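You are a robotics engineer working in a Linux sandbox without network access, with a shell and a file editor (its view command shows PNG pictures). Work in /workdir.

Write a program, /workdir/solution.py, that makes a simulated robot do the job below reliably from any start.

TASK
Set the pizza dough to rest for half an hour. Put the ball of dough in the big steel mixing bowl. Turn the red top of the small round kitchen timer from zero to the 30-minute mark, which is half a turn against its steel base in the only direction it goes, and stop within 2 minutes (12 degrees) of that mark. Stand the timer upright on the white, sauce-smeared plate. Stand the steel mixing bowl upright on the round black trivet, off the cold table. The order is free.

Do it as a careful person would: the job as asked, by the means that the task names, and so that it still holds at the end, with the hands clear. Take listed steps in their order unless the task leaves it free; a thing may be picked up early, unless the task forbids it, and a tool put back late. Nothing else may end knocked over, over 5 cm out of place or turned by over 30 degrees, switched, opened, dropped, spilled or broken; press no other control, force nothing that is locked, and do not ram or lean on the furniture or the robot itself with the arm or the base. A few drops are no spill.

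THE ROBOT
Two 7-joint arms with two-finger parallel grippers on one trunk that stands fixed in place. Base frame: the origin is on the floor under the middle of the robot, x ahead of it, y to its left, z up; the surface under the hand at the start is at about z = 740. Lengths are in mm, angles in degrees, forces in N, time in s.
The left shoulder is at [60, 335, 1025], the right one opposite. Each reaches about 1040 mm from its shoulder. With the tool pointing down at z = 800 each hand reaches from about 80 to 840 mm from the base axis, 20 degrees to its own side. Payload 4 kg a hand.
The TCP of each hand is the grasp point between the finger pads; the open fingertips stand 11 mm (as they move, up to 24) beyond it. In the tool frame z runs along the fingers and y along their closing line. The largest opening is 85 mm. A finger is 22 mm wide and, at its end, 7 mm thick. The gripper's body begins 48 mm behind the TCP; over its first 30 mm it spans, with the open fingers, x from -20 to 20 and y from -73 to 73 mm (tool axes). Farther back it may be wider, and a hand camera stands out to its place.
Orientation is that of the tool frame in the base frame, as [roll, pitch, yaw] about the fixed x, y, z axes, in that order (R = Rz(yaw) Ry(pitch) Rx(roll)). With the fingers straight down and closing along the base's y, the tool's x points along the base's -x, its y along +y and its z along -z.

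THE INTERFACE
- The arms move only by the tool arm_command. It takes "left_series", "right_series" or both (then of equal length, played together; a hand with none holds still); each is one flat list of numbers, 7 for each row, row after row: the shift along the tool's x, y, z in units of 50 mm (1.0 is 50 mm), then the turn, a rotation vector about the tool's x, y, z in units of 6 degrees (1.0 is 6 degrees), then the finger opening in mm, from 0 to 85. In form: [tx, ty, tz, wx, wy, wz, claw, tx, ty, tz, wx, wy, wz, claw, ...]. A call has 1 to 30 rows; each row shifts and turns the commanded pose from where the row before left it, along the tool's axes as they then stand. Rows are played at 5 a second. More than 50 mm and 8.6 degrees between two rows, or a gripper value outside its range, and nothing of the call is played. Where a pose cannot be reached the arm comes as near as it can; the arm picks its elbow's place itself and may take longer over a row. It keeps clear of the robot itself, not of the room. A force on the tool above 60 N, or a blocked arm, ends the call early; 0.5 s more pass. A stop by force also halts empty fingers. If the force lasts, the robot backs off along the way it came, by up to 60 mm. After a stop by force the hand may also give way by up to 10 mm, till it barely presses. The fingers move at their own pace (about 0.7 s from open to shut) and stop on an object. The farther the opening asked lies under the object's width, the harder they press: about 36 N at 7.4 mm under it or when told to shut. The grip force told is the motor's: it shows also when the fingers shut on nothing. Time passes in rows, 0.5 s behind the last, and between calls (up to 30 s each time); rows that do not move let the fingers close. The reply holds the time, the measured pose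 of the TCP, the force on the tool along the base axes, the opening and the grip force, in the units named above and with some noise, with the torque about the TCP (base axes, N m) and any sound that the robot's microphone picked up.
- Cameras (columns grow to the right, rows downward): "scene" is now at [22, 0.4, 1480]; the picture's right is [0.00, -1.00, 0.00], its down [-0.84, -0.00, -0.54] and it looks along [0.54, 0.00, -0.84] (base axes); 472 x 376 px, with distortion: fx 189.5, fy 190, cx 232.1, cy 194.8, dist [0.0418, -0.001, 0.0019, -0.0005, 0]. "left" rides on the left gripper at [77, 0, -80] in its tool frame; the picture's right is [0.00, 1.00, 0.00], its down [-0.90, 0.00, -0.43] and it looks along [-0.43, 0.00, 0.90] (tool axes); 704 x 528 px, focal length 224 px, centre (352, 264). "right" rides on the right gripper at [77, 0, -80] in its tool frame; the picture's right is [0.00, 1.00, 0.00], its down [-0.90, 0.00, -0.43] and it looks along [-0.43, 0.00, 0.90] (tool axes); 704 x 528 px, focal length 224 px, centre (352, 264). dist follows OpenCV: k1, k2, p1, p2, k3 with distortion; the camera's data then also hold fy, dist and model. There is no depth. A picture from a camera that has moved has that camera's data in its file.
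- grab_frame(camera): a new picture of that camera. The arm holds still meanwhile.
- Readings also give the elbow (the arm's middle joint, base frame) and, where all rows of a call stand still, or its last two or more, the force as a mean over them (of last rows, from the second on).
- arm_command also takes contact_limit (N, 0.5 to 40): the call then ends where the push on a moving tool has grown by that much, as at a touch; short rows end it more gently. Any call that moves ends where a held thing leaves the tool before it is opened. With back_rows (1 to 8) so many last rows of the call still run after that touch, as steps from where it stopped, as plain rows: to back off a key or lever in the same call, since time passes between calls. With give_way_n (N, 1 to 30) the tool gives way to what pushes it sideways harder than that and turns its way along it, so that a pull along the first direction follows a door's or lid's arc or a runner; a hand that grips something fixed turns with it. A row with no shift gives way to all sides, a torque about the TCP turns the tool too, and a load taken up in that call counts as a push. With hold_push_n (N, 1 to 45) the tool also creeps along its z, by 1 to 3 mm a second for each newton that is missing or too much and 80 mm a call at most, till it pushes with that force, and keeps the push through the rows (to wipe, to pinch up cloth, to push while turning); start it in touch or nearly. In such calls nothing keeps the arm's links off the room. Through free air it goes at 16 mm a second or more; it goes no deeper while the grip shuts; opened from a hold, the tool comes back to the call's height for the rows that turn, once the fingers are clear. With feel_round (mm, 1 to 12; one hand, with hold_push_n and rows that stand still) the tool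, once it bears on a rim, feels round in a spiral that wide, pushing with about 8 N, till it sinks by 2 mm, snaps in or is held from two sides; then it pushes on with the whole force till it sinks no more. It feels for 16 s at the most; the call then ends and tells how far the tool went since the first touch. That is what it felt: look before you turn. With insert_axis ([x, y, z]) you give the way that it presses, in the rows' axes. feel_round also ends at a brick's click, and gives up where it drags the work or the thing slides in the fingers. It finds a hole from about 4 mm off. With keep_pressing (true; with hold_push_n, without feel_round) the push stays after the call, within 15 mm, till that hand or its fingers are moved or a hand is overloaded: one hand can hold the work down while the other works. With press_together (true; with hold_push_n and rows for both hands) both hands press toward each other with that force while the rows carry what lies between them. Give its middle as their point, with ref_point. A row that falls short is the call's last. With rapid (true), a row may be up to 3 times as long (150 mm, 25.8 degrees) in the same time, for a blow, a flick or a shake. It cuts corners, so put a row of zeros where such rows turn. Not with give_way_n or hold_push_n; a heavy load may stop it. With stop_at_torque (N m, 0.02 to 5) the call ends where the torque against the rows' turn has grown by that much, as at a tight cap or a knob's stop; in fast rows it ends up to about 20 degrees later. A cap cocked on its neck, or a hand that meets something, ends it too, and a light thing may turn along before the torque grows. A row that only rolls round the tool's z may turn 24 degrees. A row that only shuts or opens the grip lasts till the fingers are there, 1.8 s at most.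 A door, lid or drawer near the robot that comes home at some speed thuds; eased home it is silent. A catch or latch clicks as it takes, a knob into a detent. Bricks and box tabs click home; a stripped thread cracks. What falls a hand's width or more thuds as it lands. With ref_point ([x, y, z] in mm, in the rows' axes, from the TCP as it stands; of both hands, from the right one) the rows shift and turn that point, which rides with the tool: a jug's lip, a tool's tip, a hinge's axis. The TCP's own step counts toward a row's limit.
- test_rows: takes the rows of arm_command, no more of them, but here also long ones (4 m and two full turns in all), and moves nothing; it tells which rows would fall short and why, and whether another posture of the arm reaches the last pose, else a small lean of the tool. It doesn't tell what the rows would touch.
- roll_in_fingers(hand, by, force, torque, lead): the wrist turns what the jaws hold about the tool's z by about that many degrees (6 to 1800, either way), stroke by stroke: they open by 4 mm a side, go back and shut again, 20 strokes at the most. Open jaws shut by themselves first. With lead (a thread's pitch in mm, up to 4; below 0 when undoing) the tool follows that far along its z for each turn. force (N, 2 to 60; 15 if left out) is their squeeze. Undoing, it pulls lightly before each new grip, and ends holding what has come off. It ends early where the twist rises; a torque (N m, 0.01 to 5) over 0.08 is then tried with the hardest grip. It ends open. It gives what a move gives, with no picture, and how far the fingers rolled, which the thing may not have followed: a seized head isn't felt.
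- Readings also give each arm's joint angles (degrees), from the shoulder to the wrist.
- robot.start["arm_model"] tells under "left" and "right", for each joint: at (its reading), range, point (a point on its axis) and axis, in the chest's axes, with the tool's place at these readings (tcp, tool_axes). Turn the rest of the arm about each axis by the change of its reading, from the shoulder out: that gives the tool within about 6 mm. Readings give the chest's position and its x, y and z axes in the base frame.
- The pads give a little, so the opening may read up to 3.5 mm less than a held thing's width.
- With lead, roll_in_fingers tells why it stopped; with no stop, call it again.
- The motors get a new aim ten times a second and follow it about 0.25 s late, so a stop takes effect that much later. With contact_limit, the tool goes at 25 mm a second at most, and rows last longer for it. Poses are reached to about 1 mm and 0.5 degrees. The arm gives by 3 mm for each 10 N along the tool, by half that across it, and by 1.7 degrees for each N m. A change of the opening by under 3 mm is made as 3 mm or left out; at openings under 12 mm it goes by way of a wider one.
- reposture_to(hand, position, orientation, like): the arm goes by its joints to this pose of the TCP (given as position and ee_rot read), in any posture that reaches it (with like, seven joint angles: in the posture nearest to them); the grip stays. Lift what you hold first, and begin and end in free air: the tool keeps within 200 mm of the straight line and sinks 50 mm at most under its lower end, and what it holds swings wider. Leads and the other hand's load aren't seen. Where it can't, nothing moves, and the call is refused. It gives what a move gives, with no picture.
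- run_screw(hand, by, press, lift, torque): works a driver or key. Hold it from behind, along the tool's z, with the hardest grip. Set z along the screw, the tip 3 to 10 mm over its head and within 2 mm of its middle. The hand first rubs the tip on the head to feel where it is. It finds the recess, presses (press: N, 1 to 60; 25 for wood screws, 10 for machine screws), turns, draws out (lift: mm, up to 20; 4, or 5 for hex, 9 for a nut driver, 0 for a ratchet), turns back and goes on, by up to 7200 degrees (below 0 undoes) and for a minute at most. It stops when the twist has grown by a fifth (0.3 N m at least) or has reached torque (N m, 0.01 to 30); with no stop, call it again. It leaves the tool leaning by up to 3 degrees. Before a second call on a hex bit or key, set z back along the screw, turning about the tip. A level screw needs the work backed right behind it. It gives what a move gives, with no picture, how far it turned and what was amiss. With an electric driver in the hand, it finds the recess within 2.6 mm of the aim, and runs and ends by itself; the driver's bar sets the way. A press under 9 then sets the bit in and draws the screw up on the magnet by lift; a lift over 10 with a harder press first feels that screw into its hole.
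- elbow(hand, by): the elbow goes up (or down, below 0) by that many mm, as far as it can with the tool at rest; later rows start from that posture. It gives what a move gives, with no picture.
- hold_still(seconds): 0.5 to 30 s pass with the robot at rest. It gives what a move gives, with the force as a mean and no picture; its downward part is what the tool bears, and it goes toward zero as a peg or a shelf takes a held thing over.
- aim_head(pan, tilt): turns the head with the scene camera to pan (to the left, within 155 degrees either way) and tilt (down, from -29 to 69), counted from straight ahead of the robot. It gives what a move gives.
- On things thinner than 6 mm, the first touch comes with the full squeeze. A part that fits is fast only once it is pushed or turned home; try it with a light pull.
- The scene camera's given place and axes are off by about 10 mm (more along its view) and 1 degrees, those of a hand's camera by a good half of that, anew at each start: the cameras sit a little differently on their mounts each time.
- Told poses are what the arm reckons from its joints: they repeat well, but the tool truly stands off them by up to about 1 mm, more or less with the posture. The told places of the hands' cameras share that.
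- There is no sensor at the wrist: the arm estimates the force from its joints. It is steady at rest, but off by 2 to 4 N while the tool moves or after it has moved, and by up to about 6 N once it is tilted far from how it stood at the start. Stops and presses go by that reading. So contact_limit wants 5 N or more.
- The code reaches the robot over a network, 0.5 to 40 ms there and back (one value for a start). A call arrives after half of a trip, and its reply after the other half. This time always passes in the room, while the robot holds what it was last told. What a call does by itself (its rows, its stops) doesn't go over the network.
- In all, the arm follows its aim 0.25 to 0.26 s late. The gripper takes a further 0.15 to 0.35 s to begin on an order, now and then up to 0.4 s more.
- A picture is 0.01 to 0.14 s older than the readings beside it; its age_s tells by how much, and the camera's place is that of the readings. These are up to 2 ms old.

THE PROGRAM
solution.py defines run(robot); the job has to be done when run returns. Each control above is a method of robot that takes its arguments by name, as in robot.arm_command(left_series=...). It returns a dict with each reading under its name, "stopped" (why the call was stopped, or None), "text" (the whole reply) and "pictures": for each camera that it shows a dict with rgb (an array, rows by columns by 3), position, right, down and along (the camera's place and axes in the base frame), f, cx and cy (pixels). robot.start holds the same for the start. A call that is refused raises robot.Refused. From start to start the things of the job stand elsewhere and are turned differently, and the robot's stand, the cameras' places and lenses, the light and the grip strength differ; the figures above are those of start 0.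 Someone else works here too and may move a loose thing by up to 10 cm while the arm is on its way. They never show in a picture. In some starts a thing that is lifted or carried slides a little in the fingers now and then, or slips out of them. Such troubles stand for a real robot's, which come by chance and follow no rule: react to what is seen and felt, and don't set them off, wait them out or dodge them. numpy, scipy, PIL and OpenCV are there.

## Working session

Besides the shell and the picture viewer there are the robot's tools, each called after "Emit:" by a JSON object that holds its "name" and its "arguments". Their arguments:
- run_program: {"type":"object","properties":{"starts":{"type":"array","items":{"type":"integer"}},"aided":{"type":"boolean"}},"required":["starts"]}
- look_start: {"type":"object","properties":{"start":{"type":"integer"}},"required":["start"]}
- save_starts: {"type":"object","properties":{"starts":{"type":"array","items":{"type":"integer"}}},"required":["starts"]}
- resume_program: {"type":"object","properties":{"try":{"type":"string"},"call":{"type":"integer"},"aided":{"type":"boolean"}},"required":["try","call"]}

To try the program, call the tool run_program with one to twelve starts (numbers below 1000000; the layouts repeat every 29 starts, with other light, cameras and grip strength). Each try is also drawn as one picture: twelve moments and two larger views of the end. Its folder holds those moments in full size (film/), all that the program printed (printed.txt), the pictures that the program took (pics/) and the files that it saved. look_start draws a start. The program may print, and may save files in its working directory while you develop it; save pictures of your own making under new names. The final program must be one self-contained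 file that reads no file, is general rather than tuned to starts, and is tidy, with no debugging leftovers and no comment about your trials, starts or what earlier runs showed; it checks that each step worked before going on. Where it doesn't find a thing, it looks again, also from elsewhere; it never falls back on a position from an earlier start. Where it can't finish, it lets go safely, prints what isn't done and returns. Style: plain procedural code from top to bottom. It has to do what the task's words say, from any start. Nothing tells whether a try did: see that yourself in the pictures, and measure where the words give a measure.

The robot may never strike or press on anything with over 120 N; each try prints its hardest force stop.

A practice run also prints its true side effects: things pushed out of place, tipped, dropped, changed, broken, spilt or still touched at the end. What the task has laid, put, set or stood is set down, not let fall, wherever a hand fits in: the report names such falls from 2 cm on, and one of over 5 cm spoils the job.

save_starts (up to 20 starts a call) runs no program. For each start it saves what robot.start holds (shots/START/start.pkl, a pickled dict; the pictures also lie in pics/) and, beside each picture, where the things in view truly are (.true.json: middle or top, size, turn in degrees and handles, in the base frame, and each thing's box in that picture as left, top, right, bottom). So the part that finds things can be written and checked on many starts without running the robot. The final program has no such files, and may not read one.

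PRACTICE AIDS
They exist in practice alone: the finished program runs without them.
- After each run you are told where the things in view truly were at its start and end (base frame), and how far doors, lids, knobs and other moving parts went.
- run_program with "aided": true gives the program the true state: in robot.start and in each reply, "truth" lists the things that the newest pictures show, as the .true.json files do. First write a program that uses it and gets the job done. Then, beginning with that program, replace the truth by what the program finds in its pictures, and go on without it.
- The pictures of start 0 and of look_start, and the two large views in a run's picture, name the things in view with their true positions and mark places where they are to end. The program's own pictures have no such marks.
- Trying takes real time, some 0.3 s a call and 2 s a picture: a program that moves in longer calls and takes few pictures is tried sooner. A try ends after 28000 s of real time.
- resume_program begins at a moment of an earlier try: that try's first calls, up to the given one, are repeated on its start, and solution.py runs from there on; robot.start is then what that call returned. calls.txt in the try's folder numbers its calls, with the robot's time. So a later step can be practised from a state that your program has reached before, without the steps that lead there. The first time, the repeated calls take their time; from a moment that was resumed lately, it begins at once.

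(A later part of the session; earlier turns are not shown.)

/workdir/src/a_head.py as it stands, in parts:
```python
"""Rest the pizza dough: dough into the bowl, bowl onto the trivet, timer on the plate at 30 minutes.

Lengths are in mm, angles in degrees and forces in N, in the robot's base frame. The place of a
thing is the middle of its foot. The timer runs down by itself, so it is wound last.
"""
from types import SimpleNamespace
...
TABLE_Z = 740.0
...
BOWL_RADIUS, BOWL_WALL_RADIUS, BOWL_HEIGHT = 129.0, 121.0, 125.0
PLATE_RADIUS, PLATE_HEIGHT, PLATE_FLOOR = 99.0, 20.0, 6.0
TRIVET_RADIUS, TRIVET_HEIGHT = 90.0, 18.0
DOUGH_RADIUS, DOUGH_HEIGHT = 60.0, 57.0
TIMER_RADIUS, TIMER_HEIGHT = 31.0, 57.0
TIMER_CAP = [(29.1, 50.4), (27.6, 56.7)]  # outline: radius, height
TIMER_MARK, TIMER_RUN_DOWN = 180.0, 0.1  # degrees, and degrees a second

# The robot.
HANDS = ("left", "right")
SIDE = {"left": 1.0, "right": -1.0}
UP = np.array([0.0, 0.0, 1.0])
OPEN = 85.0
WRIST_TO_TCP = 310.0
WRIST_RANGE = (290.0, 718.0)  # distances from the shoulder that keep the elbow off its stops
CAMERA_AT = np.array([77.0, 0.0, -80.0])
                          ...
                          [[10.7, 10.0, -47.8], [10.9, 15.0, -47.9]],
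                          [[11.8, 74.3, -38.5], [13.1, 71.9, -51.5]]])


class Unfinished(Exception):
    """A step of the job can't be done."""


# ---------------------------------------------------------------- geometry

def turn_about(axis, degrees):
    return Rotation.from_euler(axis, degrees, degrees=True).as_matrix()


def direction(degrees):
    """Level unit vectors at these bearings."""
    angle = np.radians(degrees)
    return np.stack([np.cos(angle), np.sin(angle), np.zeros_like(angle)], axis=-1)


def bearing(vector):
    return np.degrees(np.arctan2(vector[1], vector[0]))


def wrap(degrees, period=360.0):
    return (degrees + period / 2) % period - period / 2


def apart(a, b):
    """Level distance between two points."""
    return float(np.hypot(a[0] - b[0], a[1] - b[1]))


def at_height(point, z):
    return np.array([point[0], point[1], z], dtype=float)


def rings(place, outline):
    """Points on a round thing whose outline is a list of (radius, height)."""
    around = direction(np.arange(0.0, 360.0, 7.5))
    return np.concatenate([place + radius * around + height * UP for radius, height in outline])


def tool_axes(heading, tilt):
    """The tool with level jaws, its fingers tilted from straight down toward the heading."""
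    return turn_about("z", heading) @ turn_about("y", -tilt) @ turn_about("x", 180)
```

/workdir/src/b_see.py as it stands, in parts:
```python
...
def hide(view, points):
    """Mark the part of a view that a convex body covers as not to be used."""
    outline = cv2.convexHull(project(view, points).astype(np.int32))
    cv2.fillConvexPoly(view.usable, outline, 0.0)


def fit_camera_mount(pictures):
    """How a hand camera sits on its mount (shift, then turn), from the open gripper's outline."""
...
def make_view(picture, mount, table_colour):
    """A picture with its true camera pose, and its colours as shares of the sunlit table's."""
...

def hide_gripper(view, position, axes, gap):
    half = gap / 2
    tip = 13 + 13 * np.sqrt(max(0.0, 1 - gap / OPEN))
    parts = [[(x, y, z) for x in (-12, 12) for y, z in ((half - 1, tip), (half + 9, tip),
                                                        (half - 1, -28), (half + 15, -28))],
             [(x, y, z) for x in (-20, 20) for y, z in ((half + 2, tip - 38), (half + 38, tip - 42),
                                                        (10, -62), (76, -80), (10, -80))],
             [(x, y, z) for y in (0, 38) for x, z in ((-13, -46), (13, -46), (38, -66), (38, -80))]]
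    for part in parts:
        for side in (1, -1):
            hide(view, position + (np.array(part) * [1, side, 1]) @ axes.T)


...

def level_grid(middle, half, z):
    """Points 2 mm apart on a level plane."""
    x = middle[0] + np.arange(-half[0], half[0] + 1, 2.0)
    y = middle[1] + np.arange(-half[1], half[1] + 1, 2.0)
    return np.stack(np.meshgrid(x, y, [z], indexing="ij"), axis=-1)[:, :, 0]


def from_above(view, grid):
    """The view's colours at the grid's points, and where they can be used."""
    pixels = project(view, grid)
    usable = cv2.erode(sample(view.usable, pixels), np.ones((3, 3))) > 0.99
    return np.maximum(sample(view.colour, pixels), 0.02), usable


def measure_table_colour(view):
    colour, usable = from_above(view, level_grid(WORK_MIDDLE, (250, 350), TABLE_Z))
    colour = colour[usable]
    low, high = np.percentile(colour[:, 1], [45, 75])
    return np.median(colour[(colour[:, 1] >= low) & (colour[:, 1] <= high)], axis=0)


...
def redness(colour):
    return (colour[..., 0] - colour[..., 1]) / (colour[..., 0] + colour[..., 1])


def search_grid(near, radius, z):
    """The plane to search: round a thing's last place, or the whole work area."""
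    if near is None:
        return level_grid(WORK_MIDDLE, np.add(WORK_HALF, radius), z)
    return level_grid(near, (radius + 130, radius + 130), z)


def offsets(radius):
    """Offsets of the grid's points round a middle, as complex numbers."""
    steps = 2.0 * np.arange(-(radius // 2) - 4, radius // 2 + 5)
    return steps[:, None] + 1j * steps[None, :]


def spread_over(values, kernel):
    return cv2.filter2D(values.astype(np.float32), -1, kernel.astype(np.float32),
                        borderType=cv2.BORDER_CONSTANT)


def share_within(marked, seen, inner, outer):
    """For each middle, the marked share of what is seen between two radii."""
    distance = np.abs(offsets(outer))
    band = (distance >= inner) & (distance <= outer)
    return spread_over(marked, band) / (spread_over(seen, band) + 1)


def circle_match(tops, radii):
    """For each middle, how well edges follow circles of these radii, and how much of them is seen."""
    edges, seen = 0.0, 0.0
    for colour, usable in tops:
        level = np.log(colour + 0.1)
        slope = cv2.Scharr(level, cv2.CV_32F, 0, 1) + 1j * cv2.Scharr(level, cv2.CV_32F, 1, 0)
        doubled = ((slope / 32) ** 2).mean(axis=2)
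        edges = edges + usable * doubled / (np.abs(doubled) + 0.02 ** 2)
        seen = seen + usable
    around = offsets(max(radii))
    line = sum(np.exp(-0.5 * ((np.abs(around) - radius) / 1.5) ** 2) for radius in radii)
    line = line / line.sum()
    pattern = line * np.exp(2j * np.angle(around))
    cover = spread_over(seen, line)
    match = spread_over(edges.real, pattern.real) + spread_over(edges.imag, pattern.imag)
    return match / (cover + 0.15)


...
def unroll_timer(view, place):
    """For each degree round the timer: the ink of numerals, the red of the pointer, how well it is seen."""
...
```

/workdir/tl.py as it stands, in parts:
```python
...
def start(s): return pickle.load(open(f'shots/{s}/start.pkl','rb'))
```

```bash
cd /workdir && ls -la src && sed -n 1,70p src/a_head.py | tail -30 && tail -60 src/b_see.py
```

```text
total 28
drwxr-xr-x 2 agent agent  4096 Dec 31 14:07 .
drwxr-xr-x 7 agent agent  4096 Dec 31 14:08 ..
-rw-r--r-- 1 agent agent  3037 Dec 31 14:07 a_head.py
-rw-r--r-- 1 agent agent 13009 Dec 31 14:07 b_see.py

class Unfinished(Exception):
    """A step of the job can't be done."""


# ---------------------------------------------------------------- geometry

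def turn_about(axis, degrees):
    return Rotation.from_euler(axis, degrees, degrees=True).as_matrix()


def direction(degrees):
    """Level unit vectors at these bearings."""
    angle = np.radians(degrees)
    return np.stack([np.cos(angle), np.sin(angle), np.zeros_like(angle)], axis=-1)


def bearing(vector):
    return np.degrees(np.arctan2(vector[1], vector[0]))


def wrap(degrees, period=360.0):
    return (degrees + period / 2) % period - period / 2


def apart(a, b):
    """Level distance between two points."""
    return float(np.hypot(a[0] - b[0], a[1] - b[1]))



def find_dough(views, near=None, foot=TABLE_Z):
    """The dough: a cream-coloured patch of its size with nothing of that colour round it."""
    grid = search_grid(near, DOUGH_RADIUS, foot + DOUGH_HEIGHT / 2)
    doughy, seen = dough_marks(views, grid)
    inside = share_within(doughy + 0.1, seen + 0.2, 0, DOUGH_RADIUS)
    outside = share_within(doughy + 0.1, seen + 0.2, DOUGH_RADIUS, DOUGH_RADIUS + 30)
    outline = circle_match([from_above(view, grid) for view in views], (DOUGH_RADIUS - 2, DOUGH_RADIUS + 2))
    return best_place(grid, inside - outside + 0.5 * outline, 0.5, foot)


def fit_timer_cap(view, patch, grid, usable, foot):
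    """Place the model of the red cap so that its outline matches a red patch; also give the misfit."""
    ways = direction(np.arange(0.0, 360.0, 10.0)).T
    reach = grid[patch] @ ways
    free = ndimage.binary_erosion(usable, iterations=2)[patch][reach.argmax(axis=0)]
    if free.mean() < 0.4:
        return None, np.inf

    def misfit(middle):
        rays = rings(at_height(middle, foot), TIMER_CAP) - view.position
        shadow = view.position + rays * (grid[0, 0, 2] - view.position[2]) / rays[:, 2:]
        return ((shadow @ ways).max(axis=0) - reach.max(axis=0))[free]

    fit = least_squares(misfit, grid[patch].mean(axis=0)[:2], loss="soft_l1", f_scale=0.7)
    return at_height(fit.x, foot), np.abs(fit.fun).mean()


def find_timer(views, near=None, foot=TABLE_Z):
    """The upright timer, by the outline of its red cap."""
    grid = search_grid(near, TIMER_RADIUS, foot + TIMER_HEIGHT - 3)
    found = []
    for view in views:
        colour, usable = from_above(view, grid)
        red = usable & (redness(colour) > 0.27) & (colour[..., 2] > 0.7 * colour[..., 1])
        for patch in patches(ndimage.binary_opening(red)):
            place, misfit = fit_timer_cap(view, patch, grid, usable, foot)
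            DBG.append((place, round(misfit, 2)))
            if misfit < 2.5:
                found.append((misfit, place))
    return min(found, key=lambda item: item[0])[1] if found else None




# ---------------------------------------------------------------- reading the timer

def unroll_timer(view, place):
    """For each degree round the timer: the ink of numerals, the red of the pointer, how well it is seen."""
    around = np.arange(360)
    wall = place + TIMER_RADIUS * direction(around) + np.arange(60.0, 15.0, -0.5)[:, None, None] * UP
    colour = np.maximum(sample(view.colour, project(view, wall)), 0.02)
    cap_edge = ndimage.median_filter((redness(colour[:30]) > 0.15).sum(axis=0), 9, mode="wrap")
    below_cap = colour[cap_edge + np.arange(56)[:, None], around]
    grey = np.log(below_cap[5:15, :, 1:]).mean(axis=(0, 2))
    red = redness(below_cap[36:50]).mean(axis=0)
    ink = ndimage.grey_closing(grey, 23, mode="wrap") - grey
    pointer = red - ndimage.grey_opening(red, 11, mode="wrap")
    aside = np.abs(wrap(around - bearing(view.position - place)))
    return np.tanh(ink / 0.08), pointer, np.clip((50 - aside) / 25, 0, 1)
```

```bash
cd /workdir && cp -r src src_old && python - <<'E'
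h=open('src/a_head.py').read()
h=h.replace('''"""Rest the pizza dough: dough into the bowl, bowl onto the trivet, timer on the plate at 30 minutes.

Lengths are in mm, angles in degrees and forces in N, in the robot's base frame. The place of a
thing is the middle of its foot. The timer runs down by itself, so it is wound last.
"""''','''"""Rest the pizza dough: timer on the plate at 30 minutes, dough in the bowl, bowl on the trivet.

Lengths are in mm, angles in degrees and forces in N, in the robot's base frame.
The place of a thing is the middle of its foot.
The pose of a hand is (x, y, z, heading, tilt, cant): the fingers are tilted from straight down
toward the heading, and the whole hand is then canted about that level direction.
"""''')
h=h.replace('''SIDE = {"left": 1.0, "right": -1.0}
''','''SIDE = {"left": 1.0, "right": -1.0}
SHOULDER = {"left": np.array([60.0, 335.0, 1025.0]), "right": np.array([60.0, -335.0, 1025.0])}
''')
h=h.replace("WRIST_RANGE = (290.0, 718.0)","WRIST_RANGE = (290.0, 724.0)")
h=h.replace('''                          [[11.8, 74.3, -38.5], [13.1, 71.9, -51.5]]])

''','''                          [[11.8, 74.3, -38.5], [13.1, 71.9, -51.5]]])
# Outermost points of the fingers, knuckles, camera and wrist, in the tool frame.
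HAND_OUTLINE = np.array([(x, side * y, z) for side in (1, -1) for x, y, z in (
    [(-11, 52, 11), (11, 52, 11), (-20, 75, -35), (20, 75, -35), (-20, 75, -78), (20, 75, -78),
     (100, 25, -68), (110, 25, -115)]
    + [(48 * np.cos(a), 48 * np.sin(a), z) for a in np.linspace(0, np.pi, 7) for z in range(-80, -300, -20)])])

# The way of working. Poses are the left hand's; the right hand's are their mirror images.
PARKED = (450, 430, 1060, 0, 25)
LOOKOUTS = [(480, 260, 1080, 0, 30), (400, 200, 1080, -15, 5),
            (590, 180, 1070, -15, 25), (470, 400, 1060, -30, 20)]
TRAVEL_Z = TABLE_Z + 190.0
TOUCH = 8.0
TRIES = 4
TIMER_CARRY_HEIGHT, TIMER_WIND_HEIGHT = 45.0, 58.5  # the pads hold cap and base, or the cap alone
WIND_TO = TIMER_MARK + 6.0  # the timer runs down while the rest of the job is done
DOUGH_GRIP_HEIGHT = 22.0
RIM_GRIP_HEIGHT, RIM_CANT, RIM_OPENING = 112.0, 22.0, 60.0

''')
h=h.replace('''class Unfinished(Exception):
    """A step of the job can't be done."""''','''class Setback(Exception):
    """A step did not go as planned."""''')
a=h.index('def turn_about'); b=h.index('def direction')
h=h[:a]+h[b:]
a=h.index('def tool_axes')
h=h[:a]+'''def tool_axes(pose):
    heading, tilt, cant = pose[3:]
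    return Rotation.from_euler("ZXY", [heading, cant, -tilt], degrees=True).as_matrix() * [1, -1, -1]


def make_pose(point, heading, tilt=0.0, cant=0.0):
    return np.array([*point, heading, tilt, cant], dtype=float)


def shifted(poses, shift):
    """The hands' poses, all moved by the same vector."""
    return {hand: pose + np.append(shift, np.zeros(3)) for hand, pose in poses.items()}


def drawn_back(poses, distance):
    """The hands' poses, each moved back along its own fingers."""
    return {hand: make_pose(pose[:3] - distance * tool_axes(pose)[:, 2], *pose[3:])
            for hand, pose in poses.items()}


def lifted_to(poses, z):
    """The hands' poses, raised to a height where they are below it."""
    return {hand: make_pose(at_height(pose, max(pose[2], z)), *pose[3:]) for hand, pose in poses.items()}


def mirrored(pose):
    return {hand: np.append(pose, 0.0) * [1, SIDE[hand], 1, SIDE[hand], 1, 1] for hand in HANDS}


'''
h=h.replace('''def wrap(degrees, period=360.0):
    return (degrees + period / 2) % period - period / 2''','''def wrap(degrees):
    return (degrees + 180) % 360 - 180''')
open('src/a_head.py','w').write(h)

s=open('src/b_see.py').read()
s=s[:s.index('def hide_gripper')]+'''def hide_gripper(view, pose, gap):
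    half = gap / 2
    tip = 13 + 13 * np.sqrt(max(0.0, 1 - gap / OPEN))
    parts = [[(x, y, z) for x in (-12, 12) for y, z in ((half - 1, tip), (half + 9, tip),
                                                        (half - 1, -28), (half + 15, -28))],
             [(x, y, z) for x in (-20, 20) for y, z in ((half + 2, tip - 38), (half + 38, tip - 42),
                                                        (10, -62), (76, -80), (10, -80))],
             [(x, y, z) for y in (0, 38) for x, z in ((-13, -46), (13, -46), (38, -66), (38, -80))]]
    for part in parts:
        for side in (1, -1):
            hide(view, pose[:3] + (np.array(part) * [1, side, 1]) @ tool_axes(pose).T)


def without_bowl(view, place):
    """A copy of a view in which the bowl, with all that it mirrors, is not to be used."""
    view = SimpleNamespace(**{**vars(view), "usable": view.usable.copy()})
    hide(view, rings(place, [(55, 0), (88, 20), (110, 50), (122, 85), (133, 119), (133, 128)]))
    return view


'''+s[s.index('def level_grid'):s.index('def circle_match')]+'''def circle_match(colour, usable, radii):
    """For each middle, how well the edges that are seen follow circles of these radii."""
    level = np.log(colour + 0.1)
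    slope = cv2.Scharr(level, cv2.CV_32F, 0, 1) + 1j * cv2.Scharr(level, cv2.CV_32F, 1, 0)
    doubled = ((slope / 32) ** 2).mean(axis=2)
    edges = usable * doubled / (np.abs(doubled) + 0.02 ** 2)
    around = offsets(max(radii))
    line = sum(np.exp(-0.5 * ((np.abs(around) - radius) / 1.5) ** 2) for radius in radii)
    line = line / line.sum()
    pattern = line * np.exp(2j * np.angle(around))
    match = spread_over(edges.real, pattern.real) + spread_over(edges.imag, pattern.imag)
    return match / (spread_over(usable, line) + 0.15)


def best_place(grid, score, radius, foot):
    """The best score of a middle that lies a radius inside the grid, and its place."""
    inner = (slice(int(radius / 2), -int(radius / 2)),) * 2
    best = np.unravel_index(score[inner].argmax(), score[inner].shape)
    return float(score[inner][best]), at_height(grid[inner][best], foot)


def find_bowl(view, near, foot):
    """The bowl, by the two edges of its flat rim."""
    grid = search_grid(near, BOWL_RADIUS, foot + BOWL_HEIGHT - 1)
    match = circle_match(*from_above(view, grid), (BOWL_WALL_RADIUS, BOWL_RADIUS))
    return best_place(grid, match, BOWL_RADIUS, foot)


def find_plate(view, near, foot):
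    """The plate: a circle of its size with red smears inside."""
    grid = search_grid(near, PLATE_RADIUS, foot + PLATE_HEIGHT - 1)
    colour, usable = from_above(view, grid)
    smeared = share_within(usable & (redness(colour) > 0.04), usable, 0, 70) > 0.04
    return best_place(grid, circle_match(colour, usable, (PLATE_RADIUS,)) * smeared, PLATE_RADIUS, foot)


def find_trivet(view, near, foot):
    """The trivet: a circle of its size with a black hoop just inside."""
    grid = search_grid(near, TRIVET_RADIUS, foot + TRIVET_HEIGHT - 4)
    colour, usable = from_above(view, grid)
    black = usable * np.clip(2.6 - 3 * colour[..., 2], 0, 1)
    hoop = share_within(black, usable, TRIVET_RADIUS - 8, TRIVET_RADIUS - 1)
    return best_place(grid, circle_match(colour, usable, (TRIVET_RADIUS,)) * hoop, TRIVET_RADIUS, foot)


def doughiness(view, colour):
    """1 for the colour of sunlit dough, a half for what may be dough in the shade."""
    colour = cv2.GaussianBlur(colour, (0, 0), 0.7)
    bright, cream = np.log(colour[..., 1]), np.log(colour[..., 0] / colour[..., 2])
    sunlit = ((cream + bright > 0.2) & (bright > -0.1)) | (colour[..., 1] > 0.985 * view.white[1])
    shaded = (cream - 0.4 * bright > 0.08) & (bright > -0.8)  # shade is blue
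    return (redness(colour) < 0.06) * np.maximum(sunlit, 0.5 * shaded)


def find_dough(view, near, foot):
    """The dough: a roundish, cream-coloured patch of its size with nothing of that colour round it."""
    grid = search_grid(near, DOUGH_RADIUS, foot + DOUGH_HEIGHT / 2)
    colour, usable = from_above(view, grid)
    doughy, seen = usable * doughiness(view, colour) + 0.1, usable + 0.2
    inside = share_within(doughy, seen, 0, DOUGH_RADIUS)
    outside = share_within(doughy, seen, DOUGH_RADIUS, DOUGH_RADIUS + 30)
    outline = circle_match(colour, usable, (DOUGH_RADIUS - 2, DOUGH_RADIUS + 2))
    return best_place(grid, inside - outside + 0.5 * outline, DOUGH_RADIUS, foot)


def dough_share_in_bowl(view, place):
    """How much of the bowl's middle looks like dough."""
    colour, usable = from_above(view, level_grid(place, (40, 40), place[2] + DOUGH_HEIGHT))
    return float((usable * doughiness(view, colour)).mean())


def fit_timer_cap(view, patch, grid, usable, foot):
    """Place the model of the red cap so that its outline matches a red patch."""
    ways = direction(np.arange(0.0, 360.0, 10.0)).T
    reach = grid[patch] @ ways
    in_sight = ndimage.binary_erosion(usable, iterations=2)[patch][reach.argmax(axis=0)]

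    def misfit(middle):
        rays = rings(at_height(middle, foot), TIMER_CAP) - view.position
        shadow = view.position + rays * (grid[0, 0, 2] - view.position[2]) / rays[:, 2:]
        return ((shadow @ ways).max(axis=0) - reach.max(axis=0)) * in_sight

    fit = least_squares(misfit, grid[patch].mean(axis=0)[:2], loss="soft_l1", f_scale=0.7)
    return in_sight.mean() - np.abs(fit.fun).sum() / (5 * in_sight.sum() + 1), at_height(fit.x, foot)


def find_timer(view, near, foot):
    """The upright timer, by the outline of its red cap."""
    grid = search_grid(near, TIMER_RADIUS, foot + TIMER_HEIGHT - 3)
    colour, usable = from_above(view, grid)
    red = usable & (redness(colour) > 0.27) & (colour[..., 2] > 0.7 * colour[..., 1])
    labels, count = ndimage.label(ndimage.binary_opening(red))
    areas = np.bincount(labels.ravel())
    fits = [fit_timer_cap(view, labels == n, grid, usable, foot) for n in range(1, count + 1) if areas[n] > 150]
    return max(fits, key=lambda fit: fit[0], default=(0.0, None))


# Each finder gives a score and a place; beside it stands the least score that counts as a find.
FINDERS = {"bowl": (find_bowl, 0.4), "plate": (find_plate, 0.35), "trivet": (find_trivet, 0.35),
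           "dough": (find_dough, 0.55), "timer": (find_timer, 0.35)}


'''+s[s.index('# ---------------------------------------------------------------- reading the timer'):]+'''

def read_dial(sightings):
    """How far the timer is wound, from views all round it, or None if that is not plain to see.

    The base bears a red pointer. The cap bears a numeral every ten minutes, except at thirty.
    """
    inks, pointers, weights = np.transpose([unroll_timer(*sighting) for sighting in sightings], (1, 0, 2))
    weights = weights / (weights.sum(axis=0) + 0.05)
    ink = ndimage.gaussian_filter1d((inks * weights).sum(axis=0), 5, mode="wrap")
    pointer = ndimage.uniform_filter1d((pointers * weights).sum(axis=0), 5, mode="wrap")
    readings = np.arange(-20, 220)
    zero = pointer.argmax() - readings
    match = sum(ink[(zero + mark) % 360] for mark in (0, 60, 120, 240, 300)) - 1.5 * ink[(zero + 180) % 360]
    reading = readings[match.argmax()]
    lead = match.max() - match[np.abs(readings - reading) > 30].max()
    return float(reading) if pointer.max() > 0.05 and lead > 0.4 else None


'''
open('src/b_see.py','w').write(s)
E
cat > src/c_move.py <<'E'
# ---------------------------------------------------------------- moving

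def arm_heading(hand, point):
    return bearing(np.subtract(point[:3], SHOULDER[hand]))


def measured_pose(bot, hand):
    """The hand's pose as read, its heading counted the way round that the last joint has turned."""
    position = bot.reading[hand + "_position"]
    axes = Rotation.from_euler("xyz", bot.reading[hand + "_ee_rot"], degrees=True).as_matrix()
    heading, cant, lean = Rotation.from_matrix(axes * [1, -1, -1]).as_euler("ZXY", degrees=True)
    rolled = arm_heading(hand, position) - SIDE[hand] * bot.reading[hand + "_joint angles"][6]
    return make_pose(position, rolled + wrap(heading - rolled), -lean, cant)


def rows_along(path, opening):
    rows = []
    for here, there in zip(path, path[1:]):
        into_tool = tool_axes(here).T
        shift = into_tool @ (there[:3] - here[:3])
        turn = Rotation.from_matrix(into_tool @ tool_axes(there)).as_rotvec(degrees=True)
        rows += [*shift / 50, *turn / 6, opening]
    return [round(float(number), 6) for number in rows]


def try_move(bot, goals, step=40.0, turn=7.0, **options):
    """Move hands straight to poses, by at most step and turn a row. Tell whether all rows were played."""
    ways = [goal - bot.aim[hand] for hand, goal in goals.items()]
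    count = int(max(max(np.linalg.norm(way[:3]) / step, np.linalg.norm(way[3:]) / turn) for way in ways)) + 1
    paths = {hand: np.linspace(bot.aim[hand], goal, count + 1) for hand, goal in goals.items()}
    for first in range(0, count, 30):
        series = {hand + "_series": rows_along(path[first:first + 31], bot.opening[hand])
                  for hand, path in paths.items()}
        bot.reading = bot.robot.arm_command(**series, **options)
        if bot.reading["stopped"] or "out of reach" in bot.reading["text"]:
            bot.aim.update({hand: measured_pose(bot, hand) for hand in goals})
            return False
    bot.aim.update(goals)
    return True


def move(bot, goals, **options):
    if not try_move(bot, goals, **options):
        raise Setback(bot.reading["stopped"] or "a hand can't reach its goal")


def aims(bot, hands):
    return {hand: bot.aim[hand] for hand in hands}


def set_jaws(bot, hands, opening):
    bot.opening.update(dict.fromkeys(hands, opening))
    try_move(bot, aims(bot, hands))


def holds(bot, hand, least=5.0, most=OPEN):
    """Whether the jaws press on something whose width is in this range."""
    return least < bot.reading[hand + "_finger_gap"] < most and bot.reading[hand + "_grasp_force"] > 1.0


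def rise(bot):
    """Lift empty hands straight up, clear of everything on the table."""
    for _ in range(3):
        low = [hand for hand in HANDS if bot.aim[hand][2] < TRAVEL_Z - 5]
        if low:
            try_move(bot, lifted_to(aims(bot, low), TRAVEL_Z), step=25.0)
            bot.aim.update({hand: measured_pose(bot, hand) for hand in low})


def travel(bot, goals, opening):
    """Take empty hands over the things on the table to above their goals; a hand with none is parked."""
    rise(bot)
    bot.opening.update(dict.fromkeys(goals, opening))
    if len(goals) == 1:
        move(bot, {hand: pose for hand, pose in mirrored(PARKED).items() if hand not in goals})
    move(bot, lifted_to(goals, TRAVEL_Z))


def lower(bot, goals, leeway):
    """Lower a load toward the poses in which it should rest, until it is felt to. Give how much higher that is."""
    for limit in (TOUCH - 2, TOUCH + 3):
        try_move(bot, shifted(goals, -leeway * UP), step=4.0, contact_limit=limit)
        higher = np.mean([measured_pose(bot, hand)[2] - goal[2] for hand, goal in goals.items()])
        if higher < 4 or not all(holds(bot, hand) for hand in goals):
            break
    return higher


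def release(bot, opening=OPEN):
    set_jaws(bot, list(bot.taken_at), opening)
    bot.taken_at = {}
    rise(bot)


def let_go(bot):
    """End with open, empty hands clear of the table. A load that is still held is set down first."""
    holding = [hand for hand in bot.taken_at if holds(bot, hand)]
    if holding:
        height = bot.aim[holding[0]][2]
        if len(holding) == len(bot.taken_at):
            height = max(height, bot.carried_at)
            try_move(bot, lifted_to(aims(bot, holding), height), step=15.0)
            try_move(bot, lifted_to(bot.taken_at, height), step=20.0)
        lower(bot, shifted(aims(bot, holding), (bot.taken_at[holding[0]][2] - height) * UP), 6.0)
        release(bot)
    bot.taken_at = {}
    rise(bot)
    set_jaws(bot, HANDS, OPEN)


# ---------------------------------------------------------------- planning

def spare_reach(poses):
    """How far the wrists are, at the least, from the ends of their range."""
    spans = [np.linalg.norm(wrist[:3] - SHOULDER[hand]) for hand, wrist in drawn_back(poses, WRIST_TO_TCP).items()]
    return min(min(spans) - WRIST_RANGE[0], WRIST_RANGE[1] - max(spans))


def room_beside(bowl, pose):
    """How near a hand comes to the bowl on its way straight down to a pose."""
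    points = pose[:3] + HAND_OUTLINE @ tool_axes(pose).T - bowl
    return np.maximum(np.hypot(points[:, 0], points[:, 1]) - BOWL_RADIUS, points[:, 2] - BOWL_HEIGHT).min()


def choose_pose(hand, point, tilts, bowl=None):
    """The easiest pose at a point that the hand reaches from above without touching the bowl, or None."""
    choices = []
    for tilt in tilts:
        for aside in range(-120, 121, 10):
            pose = make_pose(point, arm_heading(hand, point) + aside, tilt)
            spare = min(spare_reach({hand: pose}), spare_reach(lifted_to({hand: pose}, TRAVEL_Z)) + 8)
            room = np.inf if bowl is None else room_beside(bowl, pose)
            if spare > 0 and room > 18:
                choices.append((tilt + 0.1 * abs(aside) + max(0, 15 - spare) + max(0, 45 - room), pose))
    return min(choices, key=lambda choice: choice[0], default=(0, None))[1]


def needed(plan, what):
    if plan is None:
        raise Setback(f"there is no safe way to {what}")
    return plan


def rim_pose(bowl, hand, azimuth, tilt):
    """Jaws astride the bowl's rim, canted to follow its wall."""
    point = bowl + BOWL_WALL_RADIUS * direction(azimuth) + RIM_GRIP_HEIGHT * UP
    return make_pose(point, azimuth - 90 * SIDE[hand], tilt, -RIM_CANT * SIDE[hand])


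def bowl_grip(bowl, tilt):
    return {hand: rim_pose(bowl, hand, 90 * SIDE[hand], tilt) for hand in HANDS}


def dough_grip(dough, bowl):
    return choose_pose("left", dough + DOUGH_GRIP_HEIGHT * UP, range(10, 62, 2), bowl)


def lift_needed(bot, start, end, radius, others):
    """How high the foot of a load must be carried to pass the other things on a straight way."""
    sizes = {"timer": (TIMER_RADIUS, TIMER_HEIGHT + PLATE_FLOOR), "dough": (DOUGH_RADIUS, DOUGH_HEIGHT),
             "bowl": (BOWL_RADIUS, BOWL_HEIGHT + TRIVET_HEIGHT)}
    heights = [PLATE_HEIGHT]
    for thing in others:
        if thing in bot.places and apart(bot.places[thing], start) > 1:
            passing = min(apart(point, bot.places[thing]) for point in np.linspace(start, end, 40))
            if passing < min(radius + sizes[thing][0] + 10, apart(bot.places[thing], start)):
                heights.append(sizes[thing][1])
    return max(heights) + 18.0


E
cat > src/d_job.py <<'E'
# ---------------------------------------------------------------- keeping track of things

def look(bot, hand):
    """A new view from a hand's camera. The first one also calibrates that camera."""
    picture = bot.robot.grab_frame(camera=hand)["pictures"][hand]
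    if hand not in bot.mount:
        bot.mount[hand] = fit_camera_mount([bot.robot.start["pictures"][hand], picture])
        bot.table_colour[hand] = measure_table_colour(make_view(picture, bot.mount[hand], np.ones(3)))
    view = make_view(picture, bot.mount[hand], bot.table_colour[hand])
    hide_gripper(view, measured_pose(bot, hand), bot.reading[hand + "_finger_gap"])
    return view


def where(bot, thing):
    if thing not in bot.places:
        raise Setback(f"the {thing} is nowhere to be seen")
    return bot.places[thing]


def within(bot, thing, other, distance):
    return thing in bot.places and other in bot.places and apart(bot.places[thing], bot.places[other]) < distance


def locate(bot, thing, views, near=None):
    """Note where the views show a thing, near a place or anywhere. Tell whether they show it."""
    finder, least = FINDERS[thing]
    if thing != "bowl" and "bowl" in bot.places:
        views = [without_bowl(view, bot.places["bowl"]) for view in views]
    searches = [(near, TABLE_Z if near is None else near[2])]
    support, height = SUPPORTS.get(thing, (None, 0.0))
    if near is None and support in bot.places:
        searches.append((bot.places[support], TABLE_Z + height))
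    score, place = max((finder(view, *search) for view in views for search in searches), key=lambda find: find[0])
    if score < least:
        return False
    bot.places[thing] = place
    place[2] = TABLE_Z + height * within(bot, thing, support, 70)
    return True


def account_for(bot, thing, views):
    """Locate a thing anywhere, the dough also inside the bowl and the trivet also hidden under it."""
    if thing == "dough" and "bowl" in bot.places:
        bowl = bot.places["bowl"]
        if dough_share_in_bowl(min(views, key=lambda view: apart(view.position, bowl)), bowl) > 0.5:
            bot.places["dough"] = bowl
            return True
    return locate(bot, thing, views) or (thing == "trivet" and within(bot, "trivet", "bowl", 70))


def survey(bot):
    """Look the table over, and from further lookouts as long as something is missing."""
    rise(bot)
    bot.opening = dict.fromkeys(HANDS, OPEN)
    missing = list(FINDERS)
    for lookout in LOOKOUTS:
        try_move(bot, mirrored(lookout))
        views = [look(bot, hand) for hand in HANDS]
        missing = [thing for thing in missing if not account_for(bot, thing, views)]
        if not missing:
            break
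    for thing in missing:
        bot.places.pop(thing, None)


def look_again(bot, thing, *cameras):
    """Find a thing anew, with one group of hands' cameras after the other. Give how far off it was."""
    before = where(bot, thing)
    if not any(locate(bot, thing, [look(bot, hand) for hand in hands], before) for hands in cameras):
        raise Setback(f"the {thing} is no longer where it was")
    return apart(before, bot.places[thing])


def close_in(bot, thing, stages, opening=OPEN):
    """Bring open hands up to a thing in stages, aiming each stage by a new look."""
    planned = where(bot, thing)
    travel(bot, stages[0], opening)
    for number, stage in enumerate(stages):
        if look_again(bot, thing, list(stage)) > (10 if number else 25):
            raise Setback(f"the {thing} has been moved")
        move(bot, shifted(stage, bot.places[thing] - planned), step=5.0, contact_limit=TOUCH)


def take_up(bot, hands, opening, widths, lift):
    """Shut the jaws on a thing whose width is in the given range, and lift it."""
    set_jaws(bot, hands, opening)
    if not all(holds(bot, hand, *widths) for hand in hands):
        set_jaws(bot, hands, OPEN)
        raise Setback("the jaws did not get a proper hold")
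    bot.taken_at = aims(bot, hands)
    bot.carried_at = bot.aim[hands[0]][2] + lift
    move(bot, lifted_to(bot.taken_at, bot.carried_at), step=12.0)


def carry_over(bot, target, hand, pose):
    """Carry a load to a pose over its target, and follow the target until it is seen to stay put."""
    planned = where(bot, target)
    for _ in range(TRIES):
        move(bot, shifted({hand: pose}, bot.places[target] - planned), step=25.0)
        if not holds(bot, hand):
            raise Setback("the load has slipped out of the jaws")
        if look_again(bot, target, [hand], [other for other in HANDS if other != hand]) < 6:
            return
    raise Setback(f"the {target} keeps moving")


# ---------------------------------------------------------------- the timer

def timer_stages(hand, grip):
    return [lifted_to({hand: grip}, TABLE_Z + 110), {hand: grip}, {hand: grip}]


def timer_is_on_plate(bot):
    return within(bot, "timer", "plate", 30)


def put_timer_on_plate(bot):
    timer, plate, bowl = where(bot, "timer"), where(bot, "plate"), where(bot, "bowl")
    for hand in ("right", "left"):
        grip = choose_pose(hand, timer + TIMER_CARRY_HEIGHT * UP, range(0, 42, 2), bowl)
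        over_plate = plate + (PLATE_FLOOR + TIMER_CARRY_HEIGHT) * UP
        rest = None if grip is None else choose_pose(hand, over_plate, [grip[4]], bowl)
        if rest is not None:
            break
    needed(rest, "carry the timer to the plate")
    close_in(bot, "timer", timer_stages(hand, grip))
    take_up(bot, [hand], 0.0, (55, 68), lift_needed(bot, timer, plate, 50, ("dough", "bowl")))
    carry_over(bot, "plate", hand, make_pose(at_height(rest, bot.carried_at), *rest[3:]))
    lower(bot, shifted(aims(bot, [hand]), (rest[2] - bot.carried_at) * UP), 8.0)
    if not holds(bot, hand):
        raise Setback("the timer has slipped out of the jaws")
    release(bot)


def timer_reading(bot):
    """How far the timer is wound by now, going by its last reading."""
    reading, clock = bot.timer_read
    return reading - TIMER_RUN_DOWN * (bot.reading["clock"] - clock)


def timer_is_set(bot):
    return abs(timer_reading(bot) - TIMER_MARK) < 9


def read_timer(bot, hand):
    """Roll the open jaws round the timer to read it from all sides. This also finds its exact middle."""
    over = bot.aim[hand][:3]
    sightings = []
    for rolls in (range(-150, 151, 60), range(120, -121, -60)):
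        for roll in rolls:
            move(bot, {hand: make_pose(over, arm_heading(hand, over) + roll)}, turn=18.0)
            view = look(bot, hand)
            if locate(bot, "timer", [view], bot.places["timer"]):
                sightings.append((view, bot.places["timer"]))
            if apart(bot.places["timer"], over) > 12:
                raise Setback("the timer has been moved")
        reading = read_dial(sightings) if len(sightings) >= 6 else None
        if reading is not None:
            bot.places["timer"] = np.median([place for _, place in sightings], axis=0)
            bot.timer_read = reading, bot.reading["clock"]
            return reading
    raise Setback("the timer can't be read")


def turn_cap(bot, hand, angle):
    """Turn the cap clockwise, pressing it down so that friction keeps the base from turning along."""
    over = bot.places["timer"] + TIMER_WIND_HEIGHT * UP
    heading = arm_heading(hand, over) + angle / 2
    move(bot, {hand: make_pose(bot.aim[hand][:3], heading)}, turn=18.0)
    move(bot, {hand: make_pose(over, heading)})
    try:
        set_jaws(bot, [hand], 0.0)
        if not holds(bot, hand, 55, 68):
            raise Setback("the jaws did not get hold of the timer's cap")
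        push = min(0.75 * bot.reading[hand + "_grasp_force"], 35.0)
        standing = rows_along([bot.aim[hand]] * 6, 0.0)
        bot.reading = bot.robot.arm_command(**{hand + "_series": standing}, hold_push_n=push)
        move(bot, {hand: make_pose(over, heading - angle)}, turn=10.0, hold_push_n=push)
    finally:
        set_jaws(bot, [hand], OPEN)
        rise(bot)


def set_timer(bot):
    timer, bowl = where(bot, "timer"), where(bot, "bowl")
    hand = min(HANDS, key=lambda hand: apart(SHOULDER[hand], timer))
    if min(room_beside(bowl, make_pose(timer + TIMER_WIND_HEIGHT * UP, roll)) for roll in range(0, 360, 15)) < 8:
        raise Setback("the bowl leaves no room to turn the timer")
    for _ in range(6):
        timer = bot.places["timer"]
        close_in(bot, "timer", timer_stages(hand, make_pose(timer + TIMER_WIND_HEIGHT * UP, arm_heading(hand, timer))))
        lacking = WIND_TO - max(read_timer(bot, hand), 0.0)
        if lacking < 5:
            return
        turn_cap(bot, hand, lacking)
    raise Setback("the cap does not follow the hand")


# ---------------------------------------------------------------- the dough and the bowl

def bowl_stands_well(bot, bowl):
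    """Whether a bowl at this place is within reach of both hands and leaves room to take the dough."""
    return (spare_reach(bowl_grip(bowl, 50)) > 5
            and (dough_is_in_bowl(bot) or "dough" not in bot.places
                 or dough_grip(bot.places["dough"], bowl) is not None))


def slide_bowl(bot):
    """Draw the bowl by its rim over the table to a place where it stands well."""
    bowl, plate = where(bot, "bowl"), where(bot, "plate")
    ways = (length * direction(azimuth) for length in (60, 100, 150) for azimuth in (180.0, 150.0, 120.0, 210.0))
    way = needed(next((way for way in ways if apart(bowl + way, plate) > BOWL_RADIUS + PLATE_RADIUS + 20
                       and bowl_stands_well(bot, bowl + 0.7 * way)), None), "move the bowl")
    grip = {"left": rim_pose(bowl, "left", bearing(way) % 360, 0.0)}
    close_in(bot, "bowl", [drawn_back(grip, 55), grip], RIM_OPENING)
    take_up(bot, ["left"], 0.0, (6, 30), 2.0)
    move(bot, shifted(aims(bot, ["left"]), way), step=8.0)
    release(bot, RIM_OPENING)
    survey(bot)


def dough_is_in_bowl(bot):
    return within(bot, "dough", "bowl", 1)


def put_dough_in_bowl(bot):
    """The dough is wider than the jaws, so they are sunk into it and pinch it."""
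    where(bot, "dough")
    if not bowl_stands_well(bot, where(bot, "bowl")):
        slide_bowl(bot)
    grip = {"left": needed(dough_grip(where(bot, "dough"), where(bot, "bowl")), "take the dough")}
    above = lifted_to(grip, TABLE_Z + DOUGH_HEIGHT + 35)
    close_in(bot, "dough", [above, above])
    look_again(bot, "bowl", ["left"], ["right"])
    grip = shifted(aims(bot, ["left"]), (grip["left"][2] - bot.aim["left"][2]) * UP)
    if room_beside(bot.places["bowl"], grip["left"]) < 8:
        raise Setback("the bowl has been moved too near the dough")
    move(bot, grip, step=8.0)
    take_up(bot, ["left"], DOUGH_PINCH, (5, OPEN), BOWL_HEIGHT + 55)
    bot.opening["left"] = DOUGH_PINCH - 6
    rest = needed(choose_pose("left", bot.places["bowl"] + 42 * UP, range(16, 38, 2)), "reach into the bowl")
    carry_over(bot, "bowl", "left", make_pose(at_height(rest, bot.carried_at), *rest[3:]))
    bot.opening["left"] = DOUGH_PINCH - 10
    rest = shifted(aims(bot, ["left"]), (rest[2] - bot.aim["left"][2]) * UP)
    move(bot, shifted(rest, 35 * UP), step=25.0)
    try_move(bot, rest, step=5.0, contact_limit=TOUCH)
    release(bot)


def bowl_is_on_trivet(bot):
    return within(bot, "bowl", "trivet", 28)


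def put_bowl_on_trivet(bot):
    """The hands take the rim from both sides, so that the bowl stays level."""
    if spare_reach(bowl_grip(where(bot, "bowl"), 55)) < 0:
        slide_bowl(bot)
    bowl, trivet = where(bot, "bowl"), where(bot, "trivet")
    lift = lift_needed(bot, bowl, trivet, 100, ("timer", "dough")) + 4
    tilt = next((tilt for tilt in (40, 45, 50) if all(
        spare_reach(bowl_grip(at_height(place, TABLE_Z + lift), tilt)) > 15 for place in (bowl, trivet))), 55)
    grip = bowl_grip(bowl, tilt)
    close_in(bot, "bowl", [drawn_back(grip, 60), grip], RIM_OPENING)
    take_up(bot, HANDS, 0.0, (6, 30), TABLE_Z + lift - bowl[2])
    # The bowl hides the trivet once it is over it, so the last looks are taken from just short of there.
    for short in (190, 150, 150, 150):
        way = bot.places["bowl"] - bot.places["trivet"]
        if apart(way, (0, 0)) < short - 1:
            break
        bot.places["bowl"] = bot.places["trivet"] + short * direction(bearing(way)) + lift * UP
        move(bot, bowl_grip(bot.places["bowl"], tilt), step=18.0)
        if look_again(bot, "trivet", ["right"], ["left"]) < 6 and short < 190:
            break
    bot.places["bowl"] = bot.places["trivet"] + TRIVET_HEIGHT * UP
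    move(bot, bowl_grip(bot.places["trivet"] + lift * UP, tilt), step=18.0)
    higher = lower(bot, bowl_grip(bot.places["bowl"], tilt), 14.0)
    if not all(holds(bot, hand) for hand in HANDS):
        raise Setback("the bowl has slipped out of the jaws")
    if higher < -11:
        raise Setback("the trivet is not under the bowl")
    release(bot, RIM_OPENING)


# ---------------------------------------------------------------- the job

def see_to(bot, step, is_done):
    """Do a step and look the table over, until the step is seen to be done or its tries are used up."""
    for _ in range(TRIES):
        if is_done(bot):
            return
        try:
            step(bot)
        except (Setback, bot.robot.Refused) as setback:
            print(f"Setback in {step.__name__}: {setback}")
            let_go(bot)
        survey(bot)


def start_up(robot):
    """Set up the record of the robot and the table, and bring the arms into an elbow-up posture."""
    bot = SimpleNamespace(robot=robot, reading=robot.start, opening=dict.fromkeys(HANDS, OPEN), aim={},
                          mount={}, table_colour={}, places={}, taken_at={}, carried_at=TRAVEL_Z,
                          timer_read=(0.0, 0.0))
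    for hand, pose in mirrored(PARKED).items():
        angles = Rotation.from_matrix(tool_axes(pose)).as_euler("xyz", degrees=True)
        try:
            bot.reading = robot.reposture_to(hand=hand, position=pose[:3].tolist(), orientation=angles.tolist(),
                                             like=[-20, 0, 0, 110, 0, 45, 0])
        except robot.Refused as refusal:
            print(f"The {hand} arm keeps its posture: {refusal}")
    bot.aim = {hand: measured_pose(bot, hand) for hand in HANDS}
    return bot


def run(robot):
    bot = start_up(robot)
    survey(bot)
    for _ in range(2):  # the second round mends what is still undone or has been upset since
        see_to(bot, put_timer_on_plate, timer_is_on_plate)
        see_to(bot, put_dough_in_bowl, dough_is_in_bowl)
        see_to(bot, set_timer, timer_is_set)
        see_to(bot, put_bowl_on_trivet, bowl_is_on_trivet)
    for is_done, words in ((dough_is_in_bowl, "the dough in the bowl"), (timer_is_set, "the timer at 30 minutes"),
                           (timer_is_on_plate, "the timer on the plate"), (bowl_is_on_trivet, "the bowl on the trivet")):
        print("Done:" if is_done(bot) else "NOT done:", words)
E
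cat > src/z_dev.py <<'E'


# ======== development wrapper
import pickle as _pk, time as _tm, sys as _sys
np.set_printoptions(precision=1, suppress=True, linewidth=220)
_N={'bowl':'steel mixing bowl','plate':'side plate','trivet':'trivet','dough':'dough ball','timer':'kitchen timer'}
_S=dict(truth={},n=0,log=[],clock=0)
def _note(r):
    t=r.get('truth')
    if t:
        if isinstance(t,dict): t=t['things']
        _S['truth'].update({x['name']:x for x in t})
def _who():
    f=_sys._getframe(2); out=[]
    while f and f.f_code.co_name not in ('see_to','run'):
        if f.f_code.co_name not in ('try_move','move') and f.f_code.co_name[0] not in '<_': out.append(f.f_code.co_name)
        f=f.f_back
    return '<'.join(out)
class _Proxy:
    def __init__(s,robot): s._r=robot; s.start=robot.start; s.Refused=robot.Refused; _note(robot.start)
    def __getattr__(s,name):
        def _call(**kw):
            r=getattr(s._r,name)(**kw); _S['n']+=1; _note(r)
            if name!='grab_frame':
                _S['clock']=r['clock']
                hs=[h for h in HANDS if h+'_series' in kw or kw.get('hand')==h]
                extra=[l for l in r['text'].split('\n') if l and not l.startswith(('left_','right_','chest','head','clock','left joints','right joints'))]
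                print(f"#{_S['n']} t{r['clock']} {_who()}",*[f"{h[0].upper()} {np.array(r[h+'_position'])} F{np.array(r[h+'_ft_force'])} gap {r[h+'_finger_gap']}/{r[h+'_grasp_force']}" for h in hs],*extra)
            return r
        return _call
_look=look
def look(bot,hand):
    v=_look(bot,hand); v.n=_S['n']; v.hand=hand
    _S['log'].append(dict(n=v.n,hand=hand,who=_who(),clock=_S['clock'],mount=bot.mount[hand],tc=bot.table_colour[hand],pose=measured_pose(bot,hand),gap=bot.reading[hand+'_finger_gap'],truth=dict(_S['truth']),places=dict(bot.places)))
    return v
def _wrapf(k,f):
    def _g(view,near,foot):
        s,p=f(view,near,foot); t=_S['truth'].get(_N[k])
        print(f"     {k} #{view.n}{view.hand[0]} {s:.2f} {p}", '' if t is None or p is None else f"err {(p-t['centre'])[:2]}", 'LOW' if s<FINDERS[k][1] else '')
        return s,p
    return _g
FINDERS={k:(_wrapf(k,f),l) for k,(f,l) in FINDERS.items()}
def _tell(name):
    f=globals()[name]
    def _g(*a,**k):
        r=f(*a,**k); print('    ',name,'->',r,_S['truth'].get('dial',{}).get('now','') if name=='read_dial' else ''); return r
    globals()[name]=_g
for _n in ('read_dial','dough_share_in_bowl','lower','lift_needed'): _tell(_n)
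_run=run
def run(robot):
    try: _run(_Proxy(robot))
    finally:
        _pk.dump(_S['log'],open('log.pkl','wb')); print('END clock',_S['clock'],'calls',_S['n'],'cpu',round(_tm.process_time(),1)); print(' '*2600)
E
cat > build.sh <<'E'
#!/bin/sh
cd /workdir
cat src/a_head.py src/b_see.py src/c_move.py src/d_job.py > prog.py
if [ "$1" = final ]; then cp prog.py solution.py; else cat prog.py src/z_dev.py > solution.py; fi
python -c "import solution"
E
chmod +x build.sh
python - <<'E'
h=open('/workdir/src/a_head.py').read()
h=h.replace("DOUGH_GRIP_HEIGHT = 22.0","DOUGH_GRIP_HEIGHT, DOUGH_PINCH = 12.0, 30.0")
h=h.replace("\n# The robot.",'''SUPPORTS = {"timer": ("plate", PLATE_FLOOR), "bowl": ("trivet", TRIVET_HEIGHT)}

# The robot.''')
open('/workdir/src/a_head.py','w').write(h)
E
./build.sh; cat e2.py | head -40; grep -v '^ *$' runs/004_start0/printed.txt | grep "move left\|grip left" | cut -c1-170 | tail -22
```

```text
def run(robot):
    begin(robot); S['model']=robot.start['arm_model']
    T=tr(robot.start)
    c={k:np.array(v['centre']) for k,v in T.items()}
    repo('left',[520,330,1080],tool(0,25))
    repo('right',[520,-330,1080],tool(0,25))
    snap('right'); snap('left'); snap('scene')
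    t=c['kitchen timer']; H=hd('right',t)
    move(right=(t+[0,-10,90],tool(90,40)))
    move(right=(t+[0,-70,10],tool(90,65)))
    snap('right')
    move(right=(t+[0,-70,90],tool(90,40)))
    move(right=([480,-330,1000],tool(0,15)), left=(c['steel mixing bowl']+[-60,0,170],tool(0,25)))
    snap('left')
    d=c['dough ball']; H=hd('left',d); R=tool(H,32)
    move(left=(d-R[:,2]*150,R)); snap('left')
    move(left=(d-R[:,2]*50,R)); snap('left')
    for k in (30,20,10,0,-8):
        move(left=(d-R[:,2]*k,R),step=5)
    snap('left'); snap('right'); print(S['truth']['dough ball'])
    for g in (70,60,50,40): grip('left',g,3)
    snap('left'); snap('right'); print(S['truth']['dough ball'])
    move(left=(pose('left')[0]+[0,0,40],R),step=8)
    still('left')
    snap('left'); snap('right'); print(S['truth']['dough ball'])
move left t 26.7 at [630.3 275.8 972.9] err [ 0.3 -0.2  0.9] 0.3 F [0.9, 0.5, -0.7] T [-0.02, -0.04, -0.05] gap 85.1 0.0 J [5.1, 24.0, -2.4, 95.8, 6.5, 35.6, -11.8] stop 
move left t 29.6 at [750.  -12.8 893.1] err [0.9 1.3 0.9] 0.4 F [1.0, -0.5, 0.6] T [0.07, 0.02, -0.05] gap 85.1 0.1 J [22.4, 50.7, -8.3, 65.7, 11.7, 31.9, -7.3] stop None
move left t 31.5 at [796.4 -38.5 807. ] err [ 0.  -0.5 -0.4] 0.2 F [1.3, 0.0, -0.7] T [0.05, 0.03, -0.01] gap 85.1 0.1 J [23.2, 64.4, -8.3, 52.3, 11.5, 31.9, -5.7] stop N
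move left t 32.8 at [805.6 -43.4 791.8] err [-0.2 -0.6  1.4] 0.2 F [-0.1, 1.5, 3.1] T [0.05, 0.25, -0.06] gap 85.1 0.6 J [23.4, 67.2, -8.3, 48.8, 11.4, 32.6, -5.3] stop N
move left t 34.0 at [810.1 -45.3 786. ] err [-0.4 -0.1  4. ] 0.4 F [-2.2, 1.0, 6.0] T [0.03, 0.14, 0.1] gap 85.6 0.2 J [23.7, 68.4, -7.9, 47.3, 11.4, 32.6, -5.7] stop Non
move left t 35.1 at [815.9 -48.3 778.8] err [ 0.6 -0.7  5.3] 0.2 F [-3.8, 1.2, 11.4] T [0.03, 0.26, -0.05] gap 85.6 0.4 J [23.9, 70.1, -7.9, 44.4, 11.3, 33.9, -5.4] stop 
move left t 36.2 at [821.2 -51.  771.9] err [ 1.2 -1.   6.9] 0.6 F [-5.4, 2.7, 18.0] T [-0.05, 0.28, -0.13] gap 85.6 1.7 J [24.0, 71.6, -7.9, 42.6, 11.3, 33.7, -5.1] stop
move left t 37.3 at [825.5 -52.8 766.3] err [ 1.7 -0.9  8.1] 0.5 F [-6.6, 4.2, 22.8] T [-0.28, 0.03, -0.06] gap 86.0 1.7 J [23.8, 73.1, -8.5, 40.0, 11.1, 35.1, -4.0] stop
grip left 70 t 39.1 at [826.0, -53.4, 767.5] F [-4.9, 1.3, 23.8] T [0.05, 0.1, -0.07] gap 73.1 14.1 stop None
grip left 60 t 41.3 at [827.2, -53.7, 768.5] F [-5.0, 0.6, 23.5] T [0.13, 0.0, 0.02] gap 62.8 13.5 stop None
grip left 50 t 43.5 at [828.2, -53.9, 769.6] F [-3.9, 1.1, 23.3] T [0.04, 0.09, -0.17] gap 53.1 14.7 stop None
grip left 40 t 45.2 at [828.3, -53.9, 770.7] F [-3.4, 1.7, 24.8] T [-0.02, 0.03, -0.22] gap 43.7 18.5 stop None
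move left t 47.3 at [822.6 -50.4 777.7] err [ -5.7   3.5 -33. ] 2.2 F [0.0, -1.6, -3.8] T [0.31, 0.01, -0.1] gap 41.6 7.4 J [24.3, 72.9, -8.1, 36.7, 10.8, 40.9, -4.4] sto
```

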